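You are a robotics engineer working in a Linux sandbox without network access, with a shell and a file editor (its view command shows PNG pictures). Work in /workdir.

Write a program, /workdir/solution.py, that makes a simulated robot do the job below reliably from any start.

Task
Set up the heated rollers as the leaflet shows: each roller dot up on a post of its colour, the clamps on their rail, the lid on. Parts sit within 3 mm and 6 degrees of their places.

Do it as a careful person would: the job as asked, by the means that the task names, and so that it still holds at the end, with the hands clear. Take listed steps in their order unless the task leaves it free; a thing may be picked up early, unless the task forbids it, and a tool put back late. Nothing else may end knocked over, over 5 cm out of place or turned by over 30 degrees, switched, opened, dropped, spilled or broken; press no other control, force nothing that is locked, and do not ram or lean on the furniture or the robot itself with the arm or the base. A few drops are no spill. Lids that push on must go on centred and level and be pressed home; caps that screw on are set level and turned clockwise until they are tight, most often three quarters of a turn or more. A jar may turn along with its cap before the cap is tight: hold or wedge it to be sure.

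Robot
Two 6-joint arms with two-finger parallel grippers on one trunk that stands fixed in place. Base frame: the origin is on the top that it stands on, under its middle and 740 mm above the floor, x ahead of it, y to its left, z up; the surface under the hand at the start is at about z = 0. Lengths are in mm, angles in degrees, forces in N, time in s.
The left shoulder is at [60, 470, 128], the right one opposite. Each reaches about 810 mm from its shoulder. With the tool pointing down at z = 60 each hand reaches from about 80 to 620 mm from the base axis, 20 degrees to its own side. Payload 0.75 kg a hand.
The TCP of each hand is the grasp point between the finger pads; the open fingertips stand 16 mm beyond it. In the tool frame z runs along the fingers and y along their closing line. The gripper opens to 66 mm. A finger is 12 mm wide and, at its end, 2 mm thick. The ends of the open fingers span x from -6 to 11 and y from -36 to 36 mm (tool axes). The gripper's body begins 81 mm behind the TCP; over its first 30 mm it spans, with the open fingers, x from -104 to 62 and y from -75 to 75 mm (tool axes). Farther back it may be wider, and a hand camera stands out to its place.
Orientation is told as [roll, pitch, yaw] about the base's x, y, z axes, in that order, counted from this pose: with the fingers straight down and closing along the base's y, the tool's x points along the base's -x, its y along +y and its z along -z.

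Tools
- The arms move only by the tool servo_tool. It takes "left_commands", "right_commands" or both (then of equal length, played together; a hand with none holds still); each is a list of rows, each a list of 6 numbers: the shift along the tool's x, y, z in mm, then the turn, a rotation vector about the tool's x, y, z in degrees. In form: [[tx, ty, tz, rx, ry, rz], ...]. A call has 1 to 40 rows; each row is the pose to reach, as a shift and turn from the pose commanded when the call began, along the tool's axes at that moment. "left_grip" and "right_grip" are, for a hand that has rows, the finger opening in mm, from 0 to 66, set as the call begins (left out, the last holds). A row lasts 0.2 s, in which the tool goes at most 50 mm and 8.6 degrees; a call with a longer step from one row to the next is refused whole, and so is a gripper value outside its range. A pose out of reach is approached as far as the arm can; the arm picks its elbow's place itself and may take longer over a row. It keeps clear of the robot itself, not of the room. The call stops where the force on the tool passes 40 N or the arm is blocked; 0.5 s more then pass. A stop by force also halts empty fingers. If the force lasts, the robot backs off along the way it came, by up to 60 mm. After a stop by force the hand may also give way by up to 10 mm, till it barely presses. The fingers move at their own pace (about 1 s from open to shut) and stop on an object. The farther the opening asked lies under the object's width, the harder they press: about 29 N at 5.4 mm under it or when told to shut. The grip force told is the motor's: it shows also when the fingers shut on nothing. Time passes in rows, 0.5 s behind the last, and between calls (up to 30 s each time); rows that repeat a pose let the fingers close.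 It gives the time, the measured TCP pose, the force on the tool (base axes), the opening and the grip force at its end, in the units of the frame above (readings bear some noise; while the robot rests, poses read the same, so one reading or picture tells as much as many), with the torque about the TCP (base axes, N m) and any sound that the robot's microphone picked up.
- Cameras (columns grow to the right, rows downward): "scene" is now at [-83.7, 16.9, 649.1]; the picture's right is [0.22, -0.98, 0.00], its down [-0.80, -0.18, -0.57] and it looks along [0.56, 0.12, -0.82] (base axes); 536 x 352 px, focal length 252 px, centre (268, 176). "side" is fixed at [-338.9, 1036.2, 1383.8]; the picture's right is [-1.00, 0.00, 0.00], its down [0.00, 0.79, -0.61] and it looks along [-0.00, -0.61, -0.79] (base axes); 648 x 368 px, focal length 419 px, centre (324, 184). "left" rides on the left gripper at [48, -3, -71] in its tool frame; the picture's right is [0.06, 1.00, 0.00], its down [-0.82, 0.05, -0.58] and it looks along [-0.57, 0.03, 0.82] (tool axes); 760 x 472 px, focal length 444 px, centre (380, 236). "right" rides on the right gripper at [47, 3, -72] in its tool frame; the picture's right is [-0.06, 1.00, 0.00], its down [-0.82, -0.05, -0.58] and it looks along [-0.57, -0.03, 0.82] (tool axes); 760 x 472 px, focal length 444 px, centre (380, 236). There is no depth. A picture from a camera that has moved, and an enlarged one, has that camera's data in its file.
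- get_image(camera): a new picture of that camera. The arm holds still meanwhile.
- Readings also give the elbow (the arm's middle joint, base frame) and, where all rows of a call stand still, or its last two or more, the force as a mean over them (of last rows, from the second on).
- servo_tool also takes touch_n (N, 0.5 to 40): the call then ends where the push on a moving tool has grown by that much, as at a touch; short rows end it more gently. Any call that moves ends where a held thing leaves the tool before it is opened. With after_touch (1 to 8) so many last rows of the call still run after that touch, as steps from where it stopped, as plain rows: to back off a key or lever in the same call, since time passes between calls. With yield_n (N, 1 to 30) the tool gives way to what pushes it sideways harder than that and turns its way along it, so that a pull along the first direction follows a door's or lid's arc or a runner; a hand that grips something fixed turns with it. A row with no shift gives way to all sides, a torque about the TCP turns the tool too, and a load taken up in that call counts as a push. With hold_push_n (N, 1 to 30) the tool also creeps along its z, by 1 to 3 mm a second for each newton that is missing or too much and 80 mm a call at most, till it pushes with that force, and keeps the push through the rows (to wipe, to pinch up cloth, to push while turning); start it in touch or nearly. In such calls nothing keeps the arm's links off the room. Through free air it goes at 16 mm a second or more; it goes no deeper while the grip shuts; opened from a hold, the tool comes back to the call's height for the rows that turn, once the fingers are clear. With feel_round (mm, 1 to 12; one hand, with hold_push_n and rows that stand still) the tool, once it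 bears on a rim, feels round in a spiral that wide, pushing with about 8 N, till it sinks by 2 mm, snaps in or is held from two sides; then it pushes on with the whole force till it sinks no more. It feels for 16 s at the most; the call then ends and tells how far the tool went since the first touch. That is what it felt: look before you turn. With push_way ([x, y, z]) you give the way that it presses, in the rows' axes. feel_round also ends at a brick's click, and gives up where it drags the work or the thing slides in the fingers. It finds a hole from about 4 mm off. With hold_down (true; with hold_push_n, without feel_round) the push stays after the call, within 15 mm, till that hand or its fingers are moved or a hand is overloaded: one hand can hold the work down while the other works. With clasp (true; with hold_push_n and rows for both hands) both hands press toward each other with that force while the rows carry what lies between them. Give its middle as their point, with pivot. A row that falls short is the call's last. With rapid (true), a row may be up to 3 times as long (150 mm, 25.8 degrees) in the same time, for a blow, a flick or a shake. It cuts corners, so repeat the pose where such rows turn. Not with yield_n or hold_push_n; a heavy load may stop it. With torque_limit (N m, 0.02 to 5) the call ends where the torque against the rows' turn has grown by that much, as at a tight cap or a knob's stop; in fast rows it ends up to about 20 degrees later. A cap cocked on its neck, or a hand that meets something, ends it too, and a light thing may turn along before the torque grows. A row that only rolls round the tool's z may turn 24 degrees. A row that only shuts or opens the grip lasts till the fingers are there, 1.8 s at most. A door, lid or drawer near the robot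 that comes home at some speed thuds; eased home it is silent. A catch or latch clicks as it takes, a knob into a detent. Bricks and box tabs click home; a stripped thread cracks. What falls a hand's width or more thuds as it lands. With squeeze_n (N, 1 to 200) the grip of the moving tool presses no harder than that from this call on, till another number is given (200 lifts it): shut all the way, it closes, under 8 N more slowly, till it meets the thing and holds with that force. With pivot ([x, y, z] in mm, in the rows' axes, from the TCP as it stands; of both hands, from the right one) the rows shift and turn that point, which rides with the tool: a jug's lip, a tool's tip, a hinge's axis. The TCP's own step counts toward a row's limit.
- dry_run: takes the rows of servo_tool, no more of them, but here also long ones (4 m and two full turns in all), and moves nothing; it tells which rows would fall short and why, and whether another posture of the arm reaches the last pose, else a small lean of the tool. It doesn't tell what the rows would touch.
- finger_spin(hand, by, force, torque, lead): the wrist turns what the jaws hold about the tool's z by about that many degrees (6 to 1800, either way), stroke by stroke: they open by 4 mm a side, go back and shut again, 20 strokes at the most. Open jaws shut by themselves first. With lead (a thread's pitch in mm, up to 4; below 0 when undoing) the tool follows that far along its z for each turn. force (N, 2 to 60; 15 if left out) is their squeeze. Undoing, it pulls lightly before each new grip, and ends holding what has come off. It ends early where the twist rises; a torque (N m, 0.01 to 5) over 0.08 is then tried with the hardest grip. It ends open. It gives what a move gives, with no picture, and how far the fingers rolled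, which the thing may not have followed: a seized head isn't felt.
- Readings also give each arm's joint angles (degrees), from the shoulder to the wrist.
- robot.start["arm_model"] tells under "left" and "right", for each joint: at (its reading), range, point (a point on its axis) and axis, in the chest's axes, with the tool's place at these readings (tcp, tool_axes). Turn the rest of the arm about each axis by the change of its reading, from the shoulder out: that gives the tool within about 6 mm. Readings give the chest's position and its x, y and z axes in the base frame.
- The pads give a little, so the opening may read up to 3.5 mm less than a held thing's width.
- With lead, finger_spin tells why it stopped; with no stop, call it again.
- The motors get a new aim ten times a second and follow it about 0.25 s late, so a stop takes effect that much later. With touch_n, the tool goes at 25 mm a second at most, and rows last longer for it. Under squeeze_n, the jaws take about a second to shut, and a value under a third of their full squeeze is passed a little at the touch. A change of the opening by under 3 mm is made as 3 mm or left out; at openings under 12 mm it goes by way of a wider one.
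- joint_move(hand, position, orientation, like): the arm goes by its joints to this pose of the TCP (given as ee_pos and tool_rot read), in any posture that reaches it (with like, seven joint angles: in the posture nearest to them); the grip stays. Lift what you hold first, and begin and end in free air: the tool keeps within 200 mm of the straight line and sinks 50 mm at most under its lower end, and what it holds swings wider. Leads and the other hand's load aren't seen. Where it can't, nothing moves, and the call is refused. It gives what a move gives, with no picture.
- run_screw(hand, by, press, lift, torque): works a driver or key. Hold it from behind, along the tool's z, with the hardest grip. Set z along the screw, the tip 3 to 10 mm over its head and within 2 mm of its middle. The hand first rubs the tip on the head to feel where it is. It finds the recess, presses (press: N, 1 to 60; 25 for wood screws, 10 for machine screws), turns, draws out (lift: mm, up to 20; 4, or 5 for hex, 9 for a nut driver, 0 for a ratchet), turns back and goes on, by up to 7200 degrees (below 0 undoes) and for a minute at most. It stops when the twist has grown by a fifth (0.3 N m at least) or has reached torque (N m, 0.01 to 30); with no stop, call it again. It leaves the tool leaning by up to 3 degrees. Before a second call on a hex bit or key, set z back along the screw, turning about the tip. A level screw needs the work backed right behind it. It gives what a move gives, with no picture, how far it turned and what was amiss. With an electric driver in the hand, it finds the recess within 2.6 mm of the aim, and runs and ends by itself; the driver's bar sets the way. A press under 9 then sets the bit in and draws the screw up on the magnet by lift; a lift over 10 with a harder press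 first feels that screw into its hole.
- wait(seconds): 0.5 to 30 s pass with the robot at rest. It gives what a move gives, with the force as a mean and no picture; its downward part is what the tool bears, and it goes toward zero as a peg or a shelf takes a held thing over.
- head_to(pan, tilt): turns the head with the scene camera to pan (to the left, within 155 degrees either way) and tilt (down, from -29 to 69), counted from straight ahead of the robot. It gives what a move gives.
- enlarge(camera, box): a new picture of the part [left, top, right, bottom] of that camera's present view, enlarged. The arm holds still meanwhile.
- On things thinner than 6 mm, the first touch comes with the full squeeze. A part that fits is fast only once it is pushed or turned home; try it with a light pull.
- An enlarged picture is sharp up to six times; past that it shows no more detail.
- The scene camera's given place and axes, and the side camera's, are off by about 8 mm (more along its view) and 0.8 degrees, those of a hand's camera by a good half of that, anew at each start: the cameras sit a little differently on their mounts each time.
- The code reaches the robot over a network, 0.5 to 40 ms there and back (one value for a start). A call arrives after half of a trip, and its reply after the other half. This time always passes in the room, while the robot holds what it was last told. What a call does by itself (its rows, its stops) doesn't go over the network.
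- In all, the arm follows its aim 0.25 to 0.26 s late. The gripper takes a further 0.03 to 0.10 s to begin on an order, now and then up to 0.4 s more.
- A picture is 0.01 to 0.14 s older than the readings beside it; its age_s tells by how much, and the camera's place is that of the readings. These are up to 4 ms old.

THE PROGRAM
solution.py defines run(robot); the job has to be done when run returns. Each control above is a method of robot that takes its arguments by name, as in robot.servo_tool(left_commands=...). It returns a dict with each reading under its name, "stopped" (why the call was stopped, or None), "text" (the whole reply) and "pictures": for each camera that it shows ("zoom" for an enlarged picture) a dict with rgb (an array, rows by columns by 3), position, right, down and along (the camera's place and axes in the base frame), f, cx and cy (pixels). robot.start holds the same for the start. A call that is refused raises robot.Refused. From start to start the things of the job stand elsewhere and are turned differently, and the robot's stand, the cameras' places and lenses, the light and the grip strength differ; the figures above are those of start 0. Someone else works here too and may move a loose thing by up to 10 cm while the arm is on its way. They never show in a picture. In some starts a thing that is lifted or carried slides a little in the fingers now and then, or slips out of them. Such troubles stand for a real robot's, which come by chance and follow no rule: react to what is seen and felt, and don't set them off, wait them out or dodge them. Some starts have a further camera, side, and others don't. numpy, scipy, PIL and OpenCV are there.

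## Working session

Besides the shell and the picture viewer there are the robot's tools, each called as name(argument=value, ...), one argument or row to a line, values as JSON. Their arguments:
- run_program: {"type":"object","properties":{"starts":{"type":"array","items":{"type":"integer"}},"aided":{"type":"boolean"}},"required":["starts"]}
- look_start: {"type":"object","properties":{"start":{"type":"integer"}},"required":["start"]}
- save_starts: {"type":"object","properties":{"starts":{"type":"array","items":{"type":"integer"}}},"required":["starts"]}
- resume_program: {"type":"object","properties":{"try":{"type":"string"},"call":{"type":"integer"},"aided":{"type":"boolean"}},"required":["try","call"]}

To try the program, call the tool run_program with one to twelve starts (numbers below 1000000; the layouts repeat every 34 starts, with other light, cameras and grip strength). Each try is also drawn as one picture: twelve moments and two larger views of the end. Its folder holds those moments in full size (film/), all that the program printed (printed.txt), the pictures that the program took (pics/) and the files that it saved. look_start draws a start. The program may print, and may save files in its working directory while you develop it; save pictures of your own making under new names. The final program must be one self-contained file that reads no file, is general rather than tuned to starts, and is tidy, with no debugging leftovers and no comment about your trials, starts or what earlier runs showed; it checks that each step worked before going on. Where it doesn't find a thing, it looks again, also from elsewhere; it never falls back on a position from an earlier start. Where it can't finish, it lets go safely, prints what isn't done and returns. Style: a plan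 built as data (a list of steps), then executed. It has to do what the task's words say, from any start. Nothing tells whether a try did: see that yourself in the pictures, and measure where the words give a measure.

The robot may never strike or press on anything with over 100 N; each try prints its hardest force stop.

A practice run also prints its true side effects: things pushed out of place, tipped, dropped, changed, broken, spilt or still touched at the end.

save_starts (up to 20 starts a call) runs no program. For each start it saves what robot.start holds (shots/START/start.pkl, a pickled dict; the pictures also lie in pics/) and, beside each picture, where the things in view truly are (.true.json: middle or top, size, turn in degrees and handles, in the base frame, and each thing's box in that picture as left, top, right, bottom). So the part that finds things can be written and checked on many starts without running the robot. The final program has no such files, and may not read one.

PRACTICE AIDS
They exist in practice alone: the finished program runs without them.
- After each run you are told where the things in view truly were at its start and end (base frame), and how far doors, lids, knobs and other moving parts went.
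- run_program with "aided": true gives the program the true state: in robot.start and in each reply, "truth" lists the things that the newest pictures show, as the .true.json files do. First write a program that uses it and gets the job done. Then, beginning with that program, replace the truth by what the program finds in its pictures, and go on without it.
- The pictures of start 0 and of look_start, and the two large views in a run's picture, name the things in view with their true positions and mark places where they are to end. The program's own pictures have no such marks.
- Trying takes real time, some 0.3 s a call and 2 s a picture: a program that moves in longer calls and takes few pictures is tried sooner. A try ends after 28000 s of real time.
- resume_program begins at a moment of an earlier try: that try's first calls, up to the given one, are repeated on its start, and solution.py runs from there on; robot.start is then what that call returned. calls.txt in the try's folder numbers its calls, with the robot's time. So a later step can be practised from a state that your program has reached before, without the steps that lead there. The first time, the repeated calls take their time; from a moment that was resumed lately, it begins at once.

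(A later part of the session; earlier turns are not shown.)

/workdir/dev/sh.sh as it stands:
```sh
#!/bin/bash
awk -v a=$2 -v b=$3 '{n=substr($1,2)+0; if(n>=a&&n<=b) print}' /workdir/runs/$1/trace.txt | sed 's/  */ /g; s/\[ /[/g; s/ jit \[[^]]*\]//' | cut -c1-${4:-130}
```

run_program(
  starts=[72,76,79,81,82,83,84,85,86,87,102,103],
)

```text
start 72: the program ran to its end; ended at 855 s after 525 calls; force stops 0; side effects: none; picture: runs/032_start72/film.png
truly, at the start (base frame, mm): roller heater middle [294.0, 134.0, 47.0], turned 19.0 degrees; large purple hair roller middle [281.0, -185.0, 35.0], turned 90.0 degrees; large purple hair roller middle [397.0, -235.0, 35.0], turned 90.0 degrees; large purple hair roller middle [339.0, -285.0, 35.0], turned 90.0 degrees; large purple hair roller middle [455.0, -335.0, 35.0], turned 90.0 degrees; medium pink hair roller middle [455.0, -185.0, 35.0], turned 90.0 degrees; medium pink hair roller middle [339.0, -235.0, 35.0], turned 90.0 degrees; medium pink hair roller middle [397.0, -285.0, 35.0], turned 90.0 degrees; medium pink hair roller middle [198.0, -205.0, 31.0], turned 25.0 degrees; small teal hair roller middle [339.0, -185.0, 35.0], turned 90.0 degrees; small teal hair roller middle [455.0, -235.0, 35.0], turned 90.0 degrees; small teal hair roller middle [133.0, -371.0, 31.0], turned 152.0 degrees; small teal hair roller middle [397.0, -335.0, 35.0], turned 90.0 degrees; small teal hair roller middle [397.0, -185.0, 35.0], turned 90.0 degrees; yellow roller clamp middle [238.0, -283.0, 21.0], turned 19.0 degrees; yellow roller clamp middle [339.0, -383.0, 23.0], turned -15.0 degrees
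truly, at the end (base frame, mm): roller heater middle [294.0, 134.0, 47.0], turned 19.0 degrees; large purple hair roller middle [229.0, 159.0, 79.0], turned -84.0 degrees; large purple hair roller middle [330.0, 193.0, 79.0], turned 166.0 degrees; large purple hair roller middle [280.0, 176.0, 79.0], turned -175.0 degrees; large purple hair roller middle [179.0, 141.0, 79.0], turned 154.0 degrees; medium pink hair roller middle [243.0, 119.0, 79.0], turned 169.0 degrees; medium pink hair roller middle [193.0, 101.0, 79.0], turned 124.0 degrees; medium pink hair roller middle [294.0, 136.0, 79.0], turned 137.0 degrees; medium pink hair roller middle [343.0, 154.0, 79.0], turned 32.0 degrees; small teal hair roller middle [242.0, 77.0, 79.0], turned 93.0 degrees; small teal hair roller middle [202.0, 63.0, 79.0], turned 141.0 degrees; small teal hair roller middle [360.0, 118.0, 79.0], turned 156.0 degrees; small teal hair roller middle [282.0, 90.0, 79.0], turned 123.0 degrees; small teal hair roller middle [321.0, 104.0, 79.0], turned 95.0 degrees; yellow roller clamp middle [402.0, 155.0, 67.0], turned 20.0 degrees; yellow roller clamp middle [413.0, 126.0, 67.0], turned 19.0 degrees
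[525] The rollers, the clamps and the lid are in place.
[525] calls 525 sim 855 real 773

start 76: the program ran to its end; ended at 667 s after 447 calls; force stops 0; side effects: none; picture: runs/032_start76/film.png
truly, at the start (base frame, mm): roller heater middle [288.0, 38.0, 47.0], turned -147.0 degrees; large purple hair roller middle [281.0, -185.0, 35.0], turned 90.0 degrees; large purple hair roller middle [397.0, -235.0, 35.0], turned 90.0 degrees; large purple hair roller middle [339.0, -285.0, 35.0], turned 90.0 degrees; large purple hair roller middle [455.0, -335.0, 35.0], turned 90.0 degrees; medium pink hair roller middle [455.0, -185.0, 35.0], turned 90.0 degrees; medium pink hair roller middle [339.0, -235.0, 35.0], turned 90.0 degrees; medium pink hair roller middle [397.0, -285.0, 35.0], turned 90.0 degrees; medium pink hair roller middle [194.0, -397.0, 31.0], turned 164.0 degrees; small teal hair roller middle [339.0, -185.0, 35.0], turned 90.0 degrees; small teal hair roller middle [455.0, -235.0, 35.0], turned 90.0 degrees; small teal hair roller middle [230.0, -201.0, 31.0], turned 62.0 degrees; small teal hair roller middle [397.0, -335.0, 35.0], turned 90.0 degrees; small teal hair roller middle [397.0, -185.0, 35.0], turned 90.0 degrees; yellow roller clamp middle [141.0, -309.0, 19.0], turned 151.0 degrees; yellow roller clamp middle [339.0, -383.0, 23.0], turned -15.0 degrees
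truly, at the end (base frame, mm): roller heater middle [288.0, 38.0, 47.0], turned -147.0 degrees; large purple hair roller middle [313.0, 2.0, 79.0], turned 107.0 degrees; large purple hair roller middle [268.0, -28.0, 79.0], turned 101.0 degrees; large purple hair roller middle [356.0, 31.0, 79.0], turned 123.0 degrees; large purple hair roller middle [401.0, 60.0, 79.0], turned 122.0 degrees; medium pink hair roller middle [245.0, 8.0, 79.0], turned 126.0 degrees; medium pink hair roller middle [333.0, 65.0, 79.0], turned 136.0 degrees; medium pink hair roller middle [289.0, 37.0, 79.0], turned 170.0 degrees; medium pink hair roller middle [378.0, 95.0, 79.0], turned -115.0 degrees; small teal hair roller middle [290.0, 85.0, 79.0], turned 107.0 degrees; small teal hair roller middle [325.0, 108.0, 79.0], turned 164.0 degrees; small teal hair roller middle [359.0, 130.0, 79.0], turned 114.0 degrees; small teal hair roller middle [220.0, 38.0, 79.0], turned 167.0 degrees; small teal hair roller middle [255.0, 62.0, 79.0], turned 148.0 degrees; yellow roller clamp middle [223.0, -60.0, 67.0], turned -147.0 degrees; yellow roller clamp middle [172.0, 18.0, 67.0], turned 33.0 degrees
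[447] The rollers, the clamps and the lid are in place.
[447] calls 447 sim 667 real 636

start 79: the program ran to its end; ended at 723 s after 477 calls; force stops 0; side effects: none; picture: runs/032_start79/film.png
truly, at the start (base frame, mm): roller heater middle [283.0, 36.0, 47.0], turned -175.0 degrees; large purple hair roller middle [281.0, -185.0, 35.0], turned 90.0 degrees; large purple hair roller middle [397.0, -235.0, 35.0], turned 90.0 degrees; large purple hair roller middle [339.0, -285.0, 35.0], turned 90.0 degrees; large purple hair roller middle [455.0, -335.0, 35.0], turned 90.0 degrees; medium pink hair roller middle [455.0, -185.0, 35.0], turned 90.0 degrees; medium pink hair roller middle [339.0, -235.0, 35.0], turned 90.0 degrees; medium pink hair roller middle [397.0, -285.0, 35.0], turned 90.0 degrees; medium pink hair roller middle [209.0, -368.0, 31.0], turned -175.0 degrees; small teal hair roller middle [339.0, -185.0, 35.0], turned 90.0 degrees; small teal hair roller middle [455.0, -235.0, 35.0], turned 90.0 degrees; small teal hair roller middle [139.0, -214.0, 31.0], turned 156.0 degrees; small teal hair roller middle [397.0, -335.0, 35.0], turned 90.0 degrees; small teal hair roller middle [397.0, -185.0, 35.0], turned 90.0 degrees; yellow roller clamp middle [207.0, -278.0, 19.0], turned 145.0 degrees; yellow roller clamp middle [339.0, -383.0, 23.0], turned -15.0 degrees
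truly, at the end (base frame, mm): roller heater middle [282.0, 35.0, 47.0], turned -174.0 degrees; large purple hair roller middle [339.0, -4.0, 79.0], turned 95.0 degrees; large purple hair roller middle [287.0, -9.0, 79.0], turned 110.0 degrees; large purple hair roller middle [392.0, 1.0, 79.0], turned 108.0 degrees; large purple hair roller middle [234.0, -14.0, 79.0], turned 80.0 degrees; medium pink hair roller middle [335.0, 37.0, 79.0], turned 122.0 degrees; medium pink hair roller middle [388.0, 43.0, 79.0], turned 101.0 degrees; medium pink hair roller middle [282.0, 33.0, 79.0], turned 140.0 degrees; medium pink hair roller middle [230.0, 28.0, 79.0], turned 144.0 degrees; small teal hair roller middle [388.0, 83.0, 79.0], turned -57.0 degrees; small teal hair roller middle [347.0, 79.0, 79.0], turned 107.0 degrees; small teal hair roller middle [222.0, 67.0, 79.0], turned 38.0 degrees; small teal hair roller middle [263.0, 71.0, 79.0], turned 155.0 degrees; small teal hair roller middle [305.0, 75.0, 79.0], turned 93.0 degrees; yellow roller clamp middle [175.0, 8.0, 67.0], turned -175.0 degrees; yellow roller clamp middle [168.0, 69.0, 67.0], turned 6.0 degrees
[422] the fingers have not shut on a lid part
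[442] a lid part has slipped out of the fingers
[477] The rollers, the clamps and the lid are in place.
[477] calls 477 sim 723 real 695

start 81: the program ran to its end; ended at 651 s after 445 calls; force stops 0; side effects: none; picture: runs/032_start81/film.png
truly, at the start (base frame, mm): roller heater middle [346.0, -47.0, 47.0], turned 180.0 degrees; large purple hair roller middle [281.0, -185.0, 35.0], turned 90.0 degrees; large purple hair roller middle [397.0, -235.0, 35.0], turned 90.0 degrees; large purple hair roller middle [339.0, -285.0, 35.0], turned 90.0 degrees; large purple hair roller middle [455.0, -335.0, 35.0], turned 90.0 degrees; medium pink hair roller middle [455.0, -185.0, 35.0], turned 90.0 degrees; medium pink hair roller middle [339.0, -235.0, 35.0], turned 90.0 degrees; medium pink hair roller middle [397.0, -285.0, 35.0], turned 90.0 degrees; medium pink hair roller middle [178.0, -268.0, 31.0], turned 14.0 degrees; small teal hair roller middle [339.0, -185.0, 35.0], turned 90.0 degrees; small teal hair roller middle [455.0, -235.0, 35.0], turned 90.0 degrees; small teal hair roller middle [176.0, -349.0, 31.0], turned -68.0 degrees; small teal hair roller middle [397.0, -335.0, 35.0], turned 90.0 degrees; small teal hair roller middle [397.0, -185.0, 35.0], turned 90.0 degrees; yellow roller clamp middle [139.0, -329.0, 19.0], turned -167.0 degrees; yellow roller clamp middle [339.0, -383.0, 23.0], turned -15.0 degrees
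truly, at the end (base frame, mm): roller heater middle [346.0, -47.0, 47.0], turned 179.0 degrees; large purple hair roller middle [399.0, -92.0, 79.0], turned 77.0 degrees; large purple hair roller middle [293.0, -91.0, 79.0], turned 104.0 degrees; large purple hair roller middle [452.0, -92.0, 79.0], turned 104.0 degrees; large purple hair roller middle [346.0, -91.0, 79.0], turned 119.0 degrees; medium pink hair roller middle [346.0, -49.0, 79.0], turned 104.0 degrees; medium pink hair roller middle [452.0, -50.0, 79.0], turned 118.0 degrees; medium pink hair roller middle [399.0, -49.0, 79.0], turned 136.0 degrees; medium pink hair roller middle [293.0, -48.0, 79.0], turned 58.0 degrees; small teal hair roller middle [373.0, -9.0, 79.0], turned 88.0 degrees; small teal hair roller middle [414.0, -10.0, 79.0], turned 129.0 degrees; small teal hair roller middle [290.0, -8.0, 79.0], turned 76.0 degrees; small teal hair roller middle [331.0, -9.0, 79.0], turned 151.0 degrees; small teal hair roller middle [456.0, -10.0, 79.0], turned 103.0 degrees; yellow roller clamp middle [236.0, -92.0, 67.0], turned -3.0 degrees; yellow roller clamp middle [238.0, 1.0, 67.0], turned -1.0 degrees
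[351] the clamp part has turned in the fingers
[364] the right arm was stopped (out of reach)
[445] The rollers, the clamps and the lid are in place.
[445] calls 445 sim 651 real 623

start 82: the program ran to its end; ended at 624 s after 445 calls; force stops 0; side effects: none; picture: runs/032_start82/film.png
truly, at the start (base frame, mm): roller heater middle [271.0, -9.0, 47.0], turned 8.0 degrees; large purple hair roller middle [281.0, -185.0, 35.0], turned 90.0 degrees; large purple hair roller middle [397.0, -235.0, 35.0], turned 90.0 degrees; large purple hair roller middle [339.0, -285.0, 35.0], turned 90.0 degrees; large purple hair roller middle [455.0, -335.0, 35.0], turned 90.0 degrees; medium pink hair roller middle [455.0, -185.0, 35.0], turned 90.0 degrees; medium pink hair roller middle [339.0, -235.0, 35.0], turned 90.0 degrees; medium pink hair roller middle [397.0, -285.0, 35.0], turned 90.0 degrees; medium pink hair roller middle [183.0, -208.0, 31.0], turned -79.0 degrees; small teal hair roller middle [339.0, -185.0, 35.0], turned 90.0 degrees; small teal hair roller middle [455.0, -235.0, 35.0], turned 90.0 degrees; small teal hair roller middle [208.0, -405.0, 31.0], turned 15.0 degrees; small teal hair roller middle [397.0, -335.0, 35.0], turned 90.0 degrees; small teal hair roller middle [397.0, -185.0, 35.0], turned 90.0 degrees; yellow roller clamp middle [198.0, -261.0, 19.0], turned 160.0 degrees; yellow roller clamp middle [339.0, -383.0, 23.0], turned -15.0 degrees
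truly, at the end (base frame, mm): roller heater middle [271.0, -9.0, 47.0], turned 8.0 degrees; large purple hair roller middle [161.0, 20.0, 79.0], turned 115.0 degrees; large purple hair roller middle [212.0, 27.0, 79.0], turned 98.0 degrees; large purple hair roller middle [317.0, 42.0, 79.0], turned 83.0 degrees; large purple hair roller middle [265.0, 35.0, 79.0], turned 115.0 degrees; medium pink hair roller middle [324.0, 0.0, 79.0], turned 114.0 degrees; medium pink hair roller middle [166.0, -22.0, 79.0], turned 129.0 degrees; medium pink hair roller middle [219.0, -15.0, 79.0], turned 132.0 degrees; medium pink hair roller middle [271.0, -7.0, 79.0], turned -85.0 degrees; small teal hair roller middle [250.0, -51.0, 79.0], turned 99.0 degrees; small teal hair roller middle [291.0, -45.0, 79.0], turned 129.0 degrees; small teal hair roller middle [334.0, -39.0, 79.0], turned -36.0 degrees; small teal hair roller middle [209.0, -57.0, 79.0], turned 115.0 degrees; small teal hair roller middle [167.0, -63.0, 79.0], turned 129.0 degrees; yellow roller clamp middle [372.0, 52.0, 67.0], turned 8.0 degrees; yellow roller clamp middle [386.0, -39.0, 67.0], turned 8.0 degrees
[268] a teal roller is not where it was
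[310] a clamp part has gone from before the fingers
[445] The rollers, the clamps and the lid are in place.
[445] calls 445 sim 624 real 598

start 83: the program ran to its end; ended at 839 s after 514 calls; force stops 1, the hardest at 40 N; side effects: none; picture: runs/032_start83/film.png
truly, at the start (base frame, mm): roller heater middle [317.0, 50.0, 47.0], turned 98.0 degrees; large purple hair roller middle [281.0, -185.0, 35.0], turned 90.0 degrees; large purple hair roller middle [397.0, -235.0, 35.0], turned 90.0 degrees; large purple hair roller middle [339.0, -285.0, 35.0], turned 90.0 degrees; large purple hair roller middle [455.0, -335.0, 35.0], turned 90.0 degrees; medium pink hair roller middle [455.0, -185.0, 35.0], turned 90.0 degrees; medium pink hair roller middle [339.0, -235.0, 35.0], turned 90.0 degrees; medium pink hair roller middle [397.0, -285.0, 35.0], turned 90.0 degrees; medium pink hair roller middle [290.0, -234.0, 35.0], turned -21.0 degrees; small teal hair roller middle [339.0, -185.0, 35.0], turned 90.0 degrees; small teal hair roller middle [455.0, -235.0, 35.0], turned 90.0 degrees; small teal hair roller middle [190.0, -362.0, 10.0], turned 136.0 degrees; small teal hair roller middle [397.0, -335.0, 35.0], turned 90.0 degrees; small teal hair roller middle [397.0, -185.0, 35.0], turned 90.0 degrees; yellow roller clamp middle [271.0, -295.0, 23.0], turned -75.0 degrees; yellow roller clamp middle [339.0, -383.0, 23.0], turned -15.0 degrees
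truly, at the end (base frame, mm): roller heater middle [316.0, 48.0, 47.0], turned 99.0 degrees; large purple hair roller middle [281.0, -10.0, 79.0], turned 101.0 degrees; large purple hair roller middle [264.0, 94.0, 79.0], turned 103.0 degrees; large purple hair roller middle [288.0, -63.0, 79.0], turned 115.0 degrees; large purple hair roller middle [273.0, 42.0, 79.0], turned 142.0 degrees; medium pink hair roller middle [314.0, 48.0, 79.0], turned 71.0 degrees; medium pink hair roller middle [322.0, -4.0, 79.0], turned 82.0 degrees; medium pink hair roller middle [306.0, 101.0, 79.0], turned -110.0 degrees; medium pink hair roller middle [330.0, -56.0, 79.0], turned -28.0 degrees; small teal hair roller middle [370.0, -54.0, 79.0], turned 66.0 degrees; small teal hair roller middle [364.0, -13.0, 79.0], turned 70.0 degrees; small teal hair roller middle [345.0, 111.0, 79.0], turned 110.0 degrees; small teal hair roller middle [351.0, 69.0, 79.0], turned 86.0 degrees; small teal hair roller middle [357.0, 27.0, 79.0], turned 109.0 degrees; yellow roller clamp middle [345.0, 162.0, 67.0], turned 99.0 degrees; yellow roller clamp middle [315.0, 158.0, 67.0], turned 99.0 degrees
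[282] the right arm was stopped (stopped in row 3 (right hand): the force on the tool passed its limit at 40 N (the 
[352] a clamp part has gone from before the fingers
[514] The rollers, the clamps and the lid are in place.
[514] calls 514 sim 839 real 779

start 84: the program ran to its end; ended at 758 s after 478 calls; force stops 0; side effects: none; picture: runs/032_start84/film.png
truly, at the start (base frame, mm): roller heater middle [321.0, 47.0, 47.0], turned 51.0 degrees; large purple hair roller middle [281.0, -185.0, 35.0], turned 90.0 degrees; large purple hair roller middle [397.0, -235.0, 35.0], turned 90.0 degrees; large purple hair roller middle [339.0, -285.0, 35.0], turned 90.0 degrees; large purple hair roller middle [455.0, -335.0, 35.0], turned 90.0 degrees; medium pink hair roller middle [455.0, -185.0, 35.0], turned 90.0 degrees; medium pink hair roller middle [339.0, -235.0, 35.0], turned 90.0 degrees; medium pink hair roller middle [397.0, -285.0, 35.0], turned 90.0 degrees; medium pink hair roller middle [138.0, -288.0, 31.0], turned -74.0 degrees; small teal hair roller middle [339.0, -185.0, 35.0], turned 90.0 degrees; small teal hair roller middle [455.0, -235.0, 35.0], turned 90.0 degrees; small teal hair roller middle [217.0, -236.0, 31.0], turned -3.0 degrees; small teal hair roller middle [397.0, -335.0, 35.0], turned 90.0 degrees; small teal hair roller middle [397.0, -185.0, 35.0], turned 90.0 degrees; yellow roller clamp middle [281.0, -383.0, 23.0], turned 0.0 degrees; yellow roller clamp middle [339.0, -383.0, 23.0], turned -15.0 degrees
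truly, at the end (base frame, mm): roller heater middle [321.0, 47.0, 47.0], turned 51.0 degrees; large purple hair roller middle [254.0, 34.0, 79.0], turned 111.0 degrees; large purple hair roller middle [320.0, 116.0, 79.0], turned 65.0 degrees; large purple hair roller middle [220.0, -8.0, 79.0], turned 120.0 degrees; large purple hair roller middle [287.0, 75.0, 79.0], turned 155.0 degrees; medium pink hair roller middle [319.0, 48.0, 79.0], turned 141.0 degrees; medium pink hair roller middle [252.0, -34.0, 79.0], turned 140.0 degrees; medium pink hair roller middle [286.0, 7.0, 79.0], turned 156.0 degrees; medium pink hair roller middle [352.0, 90.0, 79.0], turned 127.0 degrees; small teal hair roller middle [360.0, 35.0, 79.0], turned 110.0 degrees; small teal hair roller middle [334.0, 3.0, 79.0], turned 141.0 degrees; small teal hair roller middle [281.0, -63.0, 79.0], turned 32.0 degrees; small teal hair roller middle [386.0, 68.0, 79.0], turned 90.0 degrees; small teal hair roller middle [307.0, -30.0, 79.0], turned 125.0 degrees; yellow roller clamp middle [378.0, 142.0, 67.0], turned 51.0 degrees; yellow roller clamp middle [426.0, 102.0, 67.0], turned 51.0 degrees
[289] a clamp part has gone from before the fingers
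[478] The rollers, the clamps and the lid are in place.
[478] calls 478 sim 758 real 683

start 85: the program ran to its end; ended at 624 s after 427 calls; force stops 0; side effects: none; picture: runs/032_start85/film.png
truly, at the start (base frame, mm): roller heater middle [343.0, 30.0, 47.0], turned -88.0 degrees; large purple hair roller middle [281.0, -185.0, 35.0], turned 90.0 degrees; large purple hair roller middle [397.0, -235.0, 35.0], turned 90.0 degrees; large purple hair roller middle [339.0, -285.0, 35.0], turned 90.0 degrees; large purple hair roller middle [455.0, -335.0, 35.0], turned 90.0 degrees; medium pink hair roller middle [455.0, -185.0, 35.0], turned 90.0 degrees; medium pink hair roller middle [339.0, -235.0, 35.0], turned 90.0 degrees; medium pink hair roller middle [397.0, -285.0, 35.0], turned 90.0 degrees; medium pink hair roller middle [151.0, -293.0, 31.0], turned -43.0 degrees; small teal hair roller middle [339.0, -185.0, 35.0], turned 90.0 degrees; small teal hair roller middle [455.0, -235.0, 35.0], turned 90.0 degrees; small teal hair roller middle [267.0, -261.0, 35.0], turned 134.0 degrees; small teal hair roller middle [397.0, -335.0, 35.0], turned 90.0 degrees; small teal hair roller middle [397.0, -185.0, 35.0], turned 90.0 degrees; yellow roller clamp middle [146.0, -199.0, 19.0], turned 44.0 degrees; yellow roller clamp middle [339.0, -383.0, 23.0], turned -15.0 degrees
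truly, at the end (base frame, mm): roller heater middle [343.0, 30.0, 47.0], turned -88.0 degrees; large purple hair roller middle [384.0, 137.0, 79.0], turned 138.0 degrees; large purple hair roller middle [389.0, -21.0, 79.0], turned 107.0 degrees; large purple hair roller middle [388.0, 32.0, 79.0], turned 121.0 degrees; large purple hair roller middle [386.0, 84.0, 79.0], turned 122.0 degrees; medium pink hair roller middle [342.0, 136.0, 79.0], turned 137.0 degrees; medium pink hair roller middle [344.0, 83.0, 79.0], turned 76.0 degrees; medium pink hair roller middle [346.0, 30.0, 79.0], turned 91.0 degrees; medium pink hair roller middle [347.0, -23.0, 79.0], turned 65.0 degrees; small teal hair roller middle [305.0, 56.0, 79.0], turned 105.0 degrees; small teal hair roller middle [302.0, 139.0, 79.0], turned 100.0 degrees; small teal hair roller middle [307.0, -28.0, 79.0], turned 136.0 degrees; small teal hair roller middle [306.0, 14.0, 79.0], turned 126.0 degrees; small teal hair roller middle [303.0, 97.0, 79.0], turned 90.0 degrees; yellow roller clamp middle [332.0, -79.0, 67.0], turned -88.0 degrees; yellow roller clamp middle [301.0, -80.0, 67.0], turned -88.0 degrees
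[427] The rollers, the clamps and the lid are in place.
[427] calls 427 sim 624 real 590

start 86: the program ran to its end; ended at 811 s after 518 calls; force stops 0; side effects: none; picture: runs/032_start86/film.png
truly, at the start (base frame, mm): roller heater middle [218.0, 79.0, 47.0], turned 136.0 degrees; large purple hair roller middle [231.0, -185.0, 35.0], turned 90.0 degrees; large purple hair roller middle [347.0, -235.0, 35.0], turned 90.0 degrees; large purple hair roller middle [289.0, -285.0, 35.0], turned 90.0 degrees; large purple hair roller middle [405.0, -335.0, 35.0], turned 90.0 degrees; medium pink hair roller middle [405.0, -185.0, 35.0], turned 90.0 degrees; medium pink hair roller middle [289.0, -235.0, 35.0], turned 90.0 degrees; medium pink hair roller middle [347.0, -285.0, 35.0], turned 90.0 degrees; medium pink hair roller middle [225.0, -264.0, 35.0], turned -41.0 degrees; small teal hair roller middle [289.0, -185.0, 35.0], turned 90.0 degrees; small teal hair roller middle [405.0, -235.0, 35.0], turned 90.0 degrees; small teal hair roller middle [146.0, -243.0, 31.0], turned 149.0 degrees; small teal hair roller middle [347.0, -335.0, 35.0], turned 90.0 degrees; small teal hair roller middle [347.0, -185.0, 35.0], turned 90.0 degrees; yellow roller clamp middle [128.0, -315.0, 19.0], turned -24.0 degrees; yellow roller clamp middle [289.0, -383.0, 23.0], turned -15.0 degrees
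truly, at the end (base frame, mm): roller heater middle [218.0, 79.0, 47.0], turned 136.0 degrees; large purple hair roller middle [263.0, -27.0, 79.0], turned 92.0 degrees; large purple hair roller middle [187.0, 48.0, 79.0], turned 149.0 degrees; large purple hair roller middle [149.0, 85.0, 79.0], turned 103.0 degrees; large purple hair roller middle [225.0, 11.0, 79.0], turned 164.0 degrees; medium pink hair roller middle [217.0, 77.0, 79.0], turned 136.0 degrees; medium pink hair roller middle [255.0, 40.0, 79.0], turned 105.0 degrees; medium pink hair roller middle [292.0, 4.0, 79.0], turned 121.0 degrees; medium pink hair roller middle [179.0, 115.0, 79.0], turned -130.0 degrees; small teal hair roller middle [263.0, 87.0, 79.0], turned 88.0 degrees; small teal hair roller middle [323.0, 30.0, 79.0], turned 125.0 degrees; small teal hair roller middle [204.0, 146.0, 79.0], turned -60.0 degrees; small teal hair roller middle [233.0, 117.0, 79.0], turned 133.0 degrees; small teal hair roller middle [293.0, 58.0, 79.0], turned 90.0 degrees; yellow roller clamp middle [173.0, 187.0, 67.0], turned 136.0 degrees; yellow roller clamp middle [151.0, 167.0, 67.0], turned 136.0 degrees
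[320] the heater does not show where it was
[413] a clamp part has gone from before the fingers
[518] The rollers, the clamps and the lid are in place.
[518] calls 518 sim 810 real 742

start 87: the program ran to its end; ended at 739 s after 500 calls; force stops 0; side effects: none; picture: runs/032_start87/film.png
truly, at the start (base frame, mm): roller heater middle [319.0, 23.0, 47.0], turned 28.0 degrees; large purple hair roller middle [281.0, -185.0, 35.0], turned 90.0 degrees; large purple hair roller middle [397.0, -235.0, 35.0], turned 90.0 degrees; large purple hair roller middle [339.0, -285.0, 35.0], turned 90.0 degrees; large purple hair roller middle [455.0, -335.0, 35.0], turned 90.0 degrees; medium pink hair roller middle [455.0, -185.0, 35.0], turned 90.0 degrees; medium pink hair roller middle [339.0, -235.0, 35.0], turned 90.0 degrees; medium pink hair roller middle [397.0, -285.0, 35.0], turned 90.0 degrees; medium pink hair roller middle [229.0, -205.0, 31.0], turned 26.0 degrees; small teal hair roller middle [339.0, -185.0, 35.0], turned 90.0 degrees; small teal hair roller middle [455.0, -235.0, 35.0], turned 90.0 degrees; small teal hair roller middle [260.0, -384.0, 35.0], turned 39.0 degrees; small teal hair roller middle [397.0, -335.0, 35.0], turned 90.0 degrees; small teal hair roller middle [397.0, -185.0, 35.0], turned 90.0 degrees; yellow roller clamp middle [195.0, -335.0, 19.0], turned -59.0 degrees; yellow roller clamp middle [339.0, -383.0, 23.0], turned -15.0 degrees
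truly, at the end (base frame, mm): roller heater middle [319.0, 23.0, 47.0], turned 28.0 degrees; large purple hair roller middle [205.0, 13.0, 79.0], turned 118.0 degrees; large purple hair roller middle [346.0, 87.0, 79.0], turned 149.0 degrees; large purple hair roller middle [252.0, 38.0, 79.0], turned 134.0 degrees; large purple hair roller middle [298.0, 62.0, 79.0], turned 131.0 degrees; medium pink hair roller middle [365.0, 50.0, 79.0], turned 117.0 degrees; medium pink hair roller middle [318.0, 25.0, 79.0], turned 118.0 degrees; medium pink hair roller middle [224.0, -25.0, 79.0], turned 149.0 degrees; medium pink hair roller middle [272.0, 0.0, 79.0], turned 40.0 degrees; small teal hair roller middle [240.0, -62.0, 79.0], turned 118.0 degrees; small teal hair roller middle [351.0, -3.0, 79.0], turned 103.0 degrees; small teal hair roller middle [387.0, 16.0, 79.0], turned 38.0 degrees; small teal hair roller middle [277.0, -42.0, 79.0], turned 132.0 degrees; small teal hair roller middle [313.0, -23.0, 79.0], turned 119.0 degrees; yellow roller clamp middle [394.0, 115.0, 67.0], turned 28.0 degrees; yellow roller clamp middle [437.0, 34.0, 67.0], turned 28.0 degrees
[297] a clamp part has gone from before the fingers
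[500] The rollers, the clamps and the lid are in place.
[500] calls 500 sim 739 real 666

start 102: the program ran to its end; ended at 1022 s after 588 calls; force stops 0; side effects: none; picture: runs/032_start102/film.png
truly, at the start (base frame, mm): roller heater middle [329.0, 140.0, 47.0], turned 89.0 degrees; large purple hair roller middle [281.0, -185.0, 35.0], turned 90.0 degrees; large purple hair roller middle [397.0, -235.0, 35.0], turned 90.0 degrees; large purple hair roller middle [339.0, -285.0, 35.0], turned 90.0 degrees; large purple hair roller middle [455.0, -335.0, 35.0], turned 90.0 degrees; medium pink hair roller middle [455.0, -185.0, 35.0], turned 90.0 degrees; medium pink hair roller middle [339.0, -235.0, 35.0], turned 90.0 degrees; medium pink hair roller middle [397.0, -285.0, 35.0], turned 90.0 degrees; medium pink hair roller middle [128.0, -263.0, 31.0], turned 52.0 degrees; small teal hair roller middle [339.0, -185.0, 35.0], turned 90.0 degrees; small teal hair roller middle [455.0, -235.0, 35.0], turned 90.0 degrees; small teal hair roller middle [133.0, -325.0, 31.0], turned -175.0 degrees; small teal hair roller middle [397.0, -335.0, 35.0], turned 90.0 degrees; small teal hair roller middle [397.0, -185.0, 35.0], turned 90.0 degrees; yellow roller clamp middle [191.0, -275.0, 19.0], turned -62.0 degrees; yellow roller clamp middle [339.0, -383.0, 23.0], turned -15.0 degrees
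truly, at the end (base frame, mm): roller heater middle [328.0, 140.0, 47.0], turned 89.0 degrees; large purple hair roller middle [283.0, 35.0, 79.0], turned 107.0 degrees; large purple hair roller middle [285.0, 140.0, 79.0], turned -88.0 degrees; large purple hair roller middle [285.0, 193.0, 79.0], turned 146.0 degrees; large purple hair roller middle [284.0, 88.0, 79.0], turned 150.0 degrees; medium pink hair roller middle [327.0, 193.0, 79.0], turned 151.0 degrees; medium pink hair roller middle [325.0, 34.0, 79.0], turned 54.0 degrees; medium pink hair roller middle [326.0, 140.0, 79.0], turned -178.0 degrees; medium pink hair roller middle [325.0, 87.0, 79.0], turned -175.0 degrees; small teal hair roller middle [365.0, 30.0, 79.0], turned 60.0 degrees; small teal hair roller middle [365.0, 71.0, 79.0], turned 135.0 degrees; small teal hair roller middle [366.0, 197.0, 79.0], turned -105.0 degrees; small teal hair roller middle [366.0, 154.0, 79.0], turned -148.0 degrees; small teal hair roller middle [366.0, 113.0, 79.0], turned 145.0 degrees; yellow roller clamp middle [376.0, 249.0, 67.0], turned 89.0 degrees; yellow roller clamp middle [345.0, 249.0, 67.0], turned 89.0 degrees
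[498] the clamp part has turned in the fingers
[588] The rollers, the clamps and the lid are in place.
[588] calls 588 sim 1022 real 969

start 103: the program ran to its end; ended at 693 s after 421 calls; force stops 0; side effects: none; picture: runs/032_start103/film.png
truly, at the start (base frame, mm): roller heater middle [285.0, 93.0, 47.0], turned -21.0 degrees; large purple hair roller middle [281.0, -185.0, 35.0], turned 90.0 degrees; large purple hair roller middle [397.0, -235.0, 35.0], turned 90.0 degrees; large purple hair roller middle [339.0, -285.0, 35.0], turned 90.0 degrees; large purple hair roller middle [455.0, -335.0, 35.0], turned 90.0 degrees; medium pink hair roller middle [455.0, -185.0, 35.0], turned 90.0 degrees; medium pink hair roller middle [339.0, -235.0, 35.0], turned 90.0 degrees; medium pink hair roller middle [397.0, -285.0, 35.0], turned 90.0 degrees; medium pink hair roller middle [120.0, -346.0, 31.0], turned -145.0 degrees; small teal hair roller middle [339.0, -185.0, 35.0], turned 90.0 degrees; small teal hair roller middle [455.0, -235.0, 35.0], turned 90.0 degrees; small teal hair roller middle [267.0, -229.0, 35.0], turned 84.0 degrees; small teal hair roller middle [397.0, -335.0, 35.0], turned 90.0 degrees; small teal hair roller middle [397.0, -185.0, 35.0], turned 90.0 degrees; yellow roller clamp middle [74.0, -248.0, 19.0], turned 66.0 degrees; yellow roller clamp middle [339.0, -383.0, 23.0], turned -15.0 degrees
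truly, at the end (base frame, mm): roller heater middle [283.0, 92.0, 47.0], turned -21.0 degrees; large purple hair roller middle [200.0, 170.0, 79.0], turned -52.0 degrees; large purple hair roller middle [348.0, 115.0, 79.0], turned -82.0 degrees; large purple hair roller middle [298.0, 133.0, 79.0], turned 104.0 degrees; large purple hair roller middle [249.0, 152.0, 79.0], turned 128.0 degrees; medium pink hair roller middle [235.0, 113.0, 79.0], turned 113.0 degrees; medium pink hair roller middle [184.0, 132.0, 79.0], turned 124.0 degrees; medium pink hair roller middle [284.0, 94.0, 79.0], turned 144.0 degrees; medium pink hair roller middle [333.0, 75.0, 79.0], turned -1.0 degrees; small teal hair roller middle [167.0, 95.0, 79.0], turned 129.0 degrees; small teal hair roller middle [206.0, 80.0, 79.0], turned 131.0 degrees; small teal hair roller middle [284.0, 51.0, 79.0], turned 108.0 degrees; small teal hair roller middle [323.0, 37.0, 79.0], turned 157.0 degrees; small teal hair roller middle [245.0, 66.0, 79.0], turned 109.0 degrees; yellow roller clamp middle [402.0, 98.0, 67.0], turned 159.0 degrees; yellow roller clamp middle [369.0, 11.0, 67.0], turned -21.0 degrees
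[421] The rollers, the clamps and the lid are in place.
[421] calls 421 sim 693 real 694
```

save_starts(
  starts=[79,81,82,83,84,85,86,87,102,103],
)

```text
shots/79: start.pkl, pics/000_scene.true.json, pics/000_right.true.json, pics/000_left.true.json, pics/000_side.true.json
shots/81: start.pkl, pics/000_scene.true.json, pics/000_right.true.json, pics/000_left.true.json, pics/000_side.true.json
shots/82: start.pkl, pics/000_scene.true.json, pics/000_right.true.json, pics/000_left.true.json, pics/000_side.true.json
shots/83: start.pkl, pics/000_scene.true.json, pics/000_right.true.json, pics/000_left.true.json, pics/000_side.true.json
shots/84: start.pkl, pics/000_scene.true.json, pics/000_right.true.json, pics/000_left.true.json, pics/000_side.true.json
shots/85: start.pkl, pics/000_scene.true.json, pics/000_right.true.json, pics/000_left.true.json, pics/000_side.true.json
shots/86: start.pkl, pics/000_scene.true.json, pics/000_right.true.json, pics/000_left.true.json, pics/000_side.true.json
shots/87: start.pkl, pics/000_scene.true.json, pics/000_right.true.json, pics/000_left.true.json, pics/000_side.true.json
shots/102: start.pkl, pics/000_scene.true.json, pics/000_right.true.json, pics/000_left.true.json, pics/000_side.true.json
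shots/103: start.pkl, pics/000_scene.true.json, pics/000_right.true.json, pics/000_left.true.json, pics/000_side.true.json
```

```bash
cd /workdir; sh dev/sh.sh 032_start83 262 300 170; echo; sh dev/sh.sh 032_start81 340 380 170; echo; sh dev/sh.sh 032_start79 410 445 170
```

```text
[262 401s] FEEL ['uch: [1.5, 0.1, -13.6]'] : it sank and bears again, or is held from two sides; the co [354.7 72.3 137.5] F [0.3 -0.4 -1.1]
[263 403s] glide r z192 miss [-0.4 -0.1 -2.7] rot [-0.1 0.3 0.3] F [-3.3 -7.3 -3.4]
[264 404s] glide r z166 miss [0.9 0.5 1. ] rot [0.1 -0.2 -0.4] F [3.3 7.8 2.3]
[265 404s] look r marks 3 found 0 heater 0 res 0.0/0.0 H [319.8 52.2 98.7]
[265 404s] cover 0.78
[265 404s] fit teal agree 194 d [0.2 0. -0. ] [-1.1 6.1 0. ] at [354.9 72. 138.8]
[266 406s] glide r z162 miss [0.6 -0.3 -4.4] rot [-0.3 0.3 -0.3] F [3.2 8.1 1.3]
[267 408s] glide r z140 miss [0.3 -0.5 -0.6] rot [0.1 -0.1 -0.1] F [1.9 6.4 0.1]
[268 410s] glide r z106 miss [-0.7 -0.2 1.3] rot [0.2 0.1 -0.4] F [-0.5 1. 0.9]
[269 411s] grip 33.0 -> 33.0 0.0
[270 412s] glide r z156 miss [0.2 -0.7 -2.4] rot [-0.3 0.2 -0.2] F [-0.3 1.3 -2.1]
[271 413s] travel r [352.2 71.7 156.6] lean 30 q [68. 40. 47. -24. 73. 47.] miss [0. -0.6 4.6]
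[272 413s] look r marks 2 found 1 heater 1 res 0.0/0.0 H [319.8 52.2 98.7]
[273 419s] travel r [209.1 -275.2 94.4] lean 40 q [60. 11. 112. -12. 98. 166.] miss [1.7 -0.3 -1.1]
[274 419s] look r marks 1 found 0 heater 0 res 0.0/0.0 H [319.8 52.2 98.7]
[274 419s] fit teal agree 207 d [-0.1 -0.7 -0.5] [-1.5 -3.5 0.3] at [195.3 -357.9 11.9]
[274 419s] fit teal agree 207 d [5.4 1.6 -0.4] [-1.2 -3.1 0.3] at [195.3 -357.7 12.1]
[274 419s] cover 0.79
[274 419s] PICK ('teal', 56.95, -38.0) r at [174.9 -380.8 11.3] lean 49 w 21.0
[276 429s] travel r [213.5 -337. 66.8] lean 49 q [46. 15. 118. -7. 97. -1.] miss [0.3 1.1 -1.6]
[277 429s] look r marks 0 found 0 heater 0 res 0.0/0.0 H [319.8 52.2 98.7]
[277 429s] fit teal agree 97 d [-0.1 0.3 -0.4] [-2.1 9.4 -1.3] at [192.6 -361.8 12. ]
[277 429s] fit teal agree 103 d [-0.2 -1.4 -0.2] [-3.9 -3. -0.6] at [195.1 -359.2 11.7]
[277 429s] cover 0.82
[277 429s] PICK ('teal', 56.95, -38.0) r at [174.6 -381.9 11.5] lean 50 w 21.0
[278 434s] glide r z44 miss [-0.3 -0.7 -0.1] rot [-0. -0.5 0.1] F [-0.4 0.1 1.7]
[279 434s] cover 0.83
[280 435s] glide r z16 miss [-0.4 -0.4 5.5] rot [0.3 0. -0.2] F [-3.4 -3.7 16.7]
[281 437s] glide r z16 miss [0.8 0.3 4.6] rot [0.5 -0.2 -0.1] F [-7.7 -6.8 26.8]
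[282 438s] TROUBLE the right arm was stopped (stopped in row 3 (right hand): the force on the tool passed its limit at 40 N (the readings are from after the stop); the co
[283 440s] glide r z119 miss [0.1 0.3 0.2] rot [0.1 0. 0.1] F [-0.3 0.1 -2.5]
[290 444s] fit lid agree 124 d [-4.7 0.9 -0.1] [-0.1 0. -0.7] at [350.9 407.4 52.4]
[290 444s] SURVEY H [319. 52.3 98.8] missing {} scene [-0.9 -7.3 -9.1 -0.3 -0.3 -0.1] [('teal', array([171.6, -380.7, 12.4])), ('clamp', array([279.5, -289.6, 2. ])), ('c
[292 454s] travel r [259.5 -336.6 108.1] lean 30 q [28. 3. 116. 5. 92. -170.] miss [0.6 -0.5 -1.5]
[293 454s] look r marks 1 found 0 heater 0 res 0.0/0.0 H [319. 52.3 98.8]
[293 454s] fit teal agree 210 d [0.2 0.9 -0.5] [-3.7 -6.3 -0.8] at [196. -359.8 12. ]
[293 454s] fit teal agree 212 d [3.8 -1.8 -0.5] [5.5 3.6 -0.7] at [196. -359.8 11.9]
[293 454s] cover 0.80
[293 454s] PICK ('teal', 56.95, -38.0) r at [175.1 -382.2 11. ] lean 49 w 21.0
[295 464s] travel r [215.1 -339.8 66.9] lean 49 q [41. 15. 118. -3. 98. -11.] miss [-0.3 -0.4 0.8]
[296 464s] look r marks 0 found 0 heater 0 res 0.0/0.0 H [319. 52.3 98.8]
[296 464s] fit teal agree 74 d [-0.6 0.1 -0.4] [9. -9.2 -1.5] at [193. -362.2 12.1]
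[296 464s] fit teal agree 104 d [-1.8 -0.9 -0.4] [3. -2.3 0.1] at [194.1 -360.7 11.5]
[296 464s] cover 0.87
[296 464s] PICK ('teal', 56.95, -38.0) r at [173.4 -383.1 8.6] lean 45 w 21.0
[297 468s] glide r z46 miss [-1. -0.6 1. ] rot [-0. -0.2 -0. ] F [0.6 -0.2 0.4]
[298 468s] cover 0.87
[299 470s] glide r z18 miss [0.4 0.1 1. ] rot [-0.1 -0.1 -0. ] F [-0.1 0.6 2.3]
[300 471s] grip 0 -> 20.2 22.1

[340 461s] travel r [126.9 -245.4 145.1] lean 40 q [85. 3. 111. -12. 103. -13.] miss [-1.9 0.4 -0.2]
[341 461s] look r marks 0 found 0 heater 0 res 0.0/0.0 H [352.1 -46.2 -180.6]
[341 461s] fit clamp agree 92 d [0.2 -1. -0.7] [0.9 0.1 1.5] at [144.3 -327.3 20.2]
[341 461s] fit clamp agree 92 d [0.2 -1. -0.7] [0.9 0.1 1.5] at [144.3 -327.3 20.2]
[341 461s] cover 0.95
[341 461s] PICK ('clamp', 109.0, 46.5) r at [144.3 -327. 1.3] lean 39 w 3.0
[342 464s] glide r z63 miss [0.9 -0.8 1.1] rot [-0. -0.2 0.1] F [0.2 1.3 2. ]
[343 464s] cover 0.95
[344 466s] glide r z45 miss [0.8 -0.7 -0.4] rot [-0. -0.3 0.4] F [0.3 1.1 1.8]
[345 467s] grip 0 -> 2.3 33.1
[346 468s] glide r z124 miss [-0.2 0.3 -0.8] rot [0.5 -0.1 0.4] F [0.1 0.6 -1.7]
[346 468s] PUT ('clamp', 109.0, 46.5) home [242.5 -103.4 90.5] lean 40
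[348 479s] travel r [242.8 -78.4 215.5] lean 40 q [57. -7. 109. 26. 46. 136.] miss [0.1 -0.6 -1.9]
[349 479s] look r marks 5 found 5 heater 5 res 0.0/0.0 H [352.1 -46.2 -180.6]
[349 479s] cover 0.86
[349 479s] fit clamp agree 54 d [-0.8 0.1 -0.5] [-0.5 -0.5 0.5] at [243.3 -67.2 189.6]
[350 482s] glide r z122 miss [-1.4 1.3 -1.3] rot [-0. -0.1 0.5] F [0.6 1. 1.1]
[351 482s] look r marks 1 found 1 heater 1 res 0.0/0.0 H [352.1 -46.2 -180.6]
[351 482s] cover 0.76
[351 482s] SLIP (38, 0) first 43
[351 482s] fit clamp agree 53 d [-1.9 -0.5 -7.6] [1.1 39.6 3.6] at [240.7 -79.9 96.7]
[351 482s] TROUBLE the clamp part has turned in the fingers
[352 484s] glide r z182 miss [-0.2 0.6 -0.6] rot [0.1 0.2 -0.1] F [0. -1.1 -2. ]
[361 491s] fit lid agree 105 d [-4.6 -4.6 0. ] [0.1 -0.2 -0.3] at [348.9 294.7 52.5]
[361 491s] SURVEY H [352.1 -46.2 -180.6] missing {} scene [-4.7 5.6 -14.3 0.2 0.7 1.1] [('lid', array([349. , 294.7, 0. ]))]
[361 491s] PUT ('clamp', 109.0, 46.5) home [242.1 -88.5 100.3] lean 1
[362 496s] travel r [242.1 -88.5 225.3] lean 1 q [66. 13. 74. -2. 94. -18.] miss [-0.2 0.5 -1.8]
[363 496s] look r marks 7 found 7 heater 7 res 0.0/0.1 H [352.1 -46.2 -180.6]
[363 496s] cover 0.83
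[363 496s] SLIP (-38, 8) first 43
[363 496s] fit clamp agree 56 d [-6.3 1. 2.7] [0.6 -37.7 -1.8] at [241.8 -82.3 196.6]
[364 500s] TROUBLE the right arm was stopped (out of reach)
[365 504s] travel r [142.1 -316.1 123.7] lean 39 q [82. -6. 128. -16. 95. -17.] miss [-0.7 -0.1 -1.1]
[366 505s] glide r z60 miss [-0.7 -0.3 1. ] rot [-0.1 0.1 0.1] F [-0.6 0.7 1.2]
[367 507s] glide r z43 miss [0.8 -0.7 0.4] rot [-0.1 -0.2 -0.1] F [-0.3 0.8 5.1]
[368 508s] grip 15.0 -> 15.2 0.1
[369 510s] glide r z123 miss [-0.2 0.1 1.1] rot [0.1 -0.2 -0.1] F [0. -0.5 -1.7]
[378 515s] fit lid agree 100 d [-4.2 -4.4 -0. ] [0.1 -0.1 -0.3] at [349.2 294.9 52.5]
[378 515s] SURVEY H [352.1 -46.2 -180.6] missing {} scene [-4.7 5.7 -14.3 0.2 0.7 1.1] [('clamp', array([144.6, -327.5, 2. ])), ('lid', array([349.3, 294.9, -0. ]))]
[378 515s] PICK ('clamp', 109.0, 46.5) r at [144.6 -327.5 2. ] lean 40 w 3.0
[379 519s] travel r [186.2 -355. 135.9] lean 30 q [18. -22. 135. 20. 88. 45.] miss [2.5 -0.2 0.9]
[380 519s] look r marks 0 found 0 heater 0 res 0.0/0.0 H [352.1 -46.2 -180.6]
[380 519s] fit clamp agree 76 d [-0.3 0.9 -1.6] [0.7 -1.8 1.7] at [144.8 -329.1 19.3]
[380 519s] fit clamp agree 76 d [0.2 -1.7 -1.7] [0.6 -1.7 1.7] at [144.8 -329.1 19.2]
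[380 519s] cover 0.93
[380 519s] PICK ('clamp', 109.0, 46.5) r at [145.4 -328.9 0.4] lean 40 w 3.0

[411 619s] travel l [244.5 53.9 298.6] lean 30 q [-78. 10. 70. 27. 87. 117.] miss [-1.7 -0.3 -1.9]
[412 619s] look l marks 10 found 10 heater 10 res 0.2/0.4 H [281.3 36.5 -175.1]
[414 628s] travel l [102.3 265.9 208.1] lean 50 q [-113. -14. 123. 39. 104. -131.] miss [2.3 -0.8 0.7]
[415 629s] grip 37.6 -> 38.1 0.1
[416 629s] look l marks 1 found 0 heater 0 res 0.0/0.0 H [281.3 36.5 -175.1]
[416 629s] fit lid agree 119 d [-10.9 1.6 1.7] [0.2 0.1 1. ] at [340.9 331.7 54.2]
[416 629s] PICK ('lid', 0.0, 0.0) l at [340.7 332. 1.7] lean 0 w 13.6
[418 638s] glide l z126 miss [2.4 -0.4 1.1] rot [0. -0. 0.1] F [0.8 -0.6 1.8]
[419 640s] glide l z126 miss [-0.4 -0.3 -0.8] rot [0.2 -0.2 -0.1] F [3.6 -0.5 0.8]
[420 640s] cover 0.76
[421 641s] glide l z108 miss [-0.3 -1.3 1.1] rot [-0.3 -0.4 -0. ] F [-1.6 -0.7 4.7]
[422 642s] grip 0 -> 0.0 25.8
[422 642s] TROUBLE the fingers have not shut on a lid part
[423 643s] grip 12.0 -> 12.2 0.1
[424 645s] glide l z152 miss [-2.5 -0.4 2.5] rot [-0.1 -0.1 -0.3] F [-0.1 0. -2.1]
[433 649s] fit lid agree 120 d [1.6 -3.1 -0. ] [0.1 -0.1 -0.7] at [354.7 384.6 52.5]
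[433 649s] SURVEY H [281.3 36.5 -175.1] missing {} scene [-3.8 2.6 -30.5 0.2 -0.5 0.1] [('lid', array([354.8, 384.7, -0. ]))]
[433 649s] PICK ('lid', 0.0, 0.0) l at [354.8 384.7 -0. ] lean 0 w 13.6
[434 654s] travel l [113.9 248.5 161.3] lean 60 q [-108. 3. 119. 38. 105. -145.] miss [-0.7 -2.6 0.4]
[435 655s] grip 37.6 -> 38.1 0.0
[436 655s] look l marks 1 found 0 heater 0 res 0.0/0.0 H [281.3 36.5 -175.1]
[436 655s] fit lid agree 109 d [3.5 1.2 2.3] [-0.1 0.6 0.5] at [358.1 385.8 54.7]
[436 655s] PICK ('lid', 0.0, 0.0) l at [357.7 385.8 2.2] lean 0 w 13.6
[438 666s] glide l z126 miss [1.6 1.2 1.5] rot [0.2 -0.3 0.4] F [1.1 -0.1 1.4]
[439 666s] cover 0.93
[440 667s] glide l z108 miss [0.5 0.5 0.8] rot [-0.1 -0.4 0. ] F [0.4 0.6 1.8]
[441 668s] grip 0 -> 13.4 33.1
[442 670s] TROUBLE a lid part has slipped out of the fingers
[443 671s] grip 12.0 -> 12.2 0.0
```

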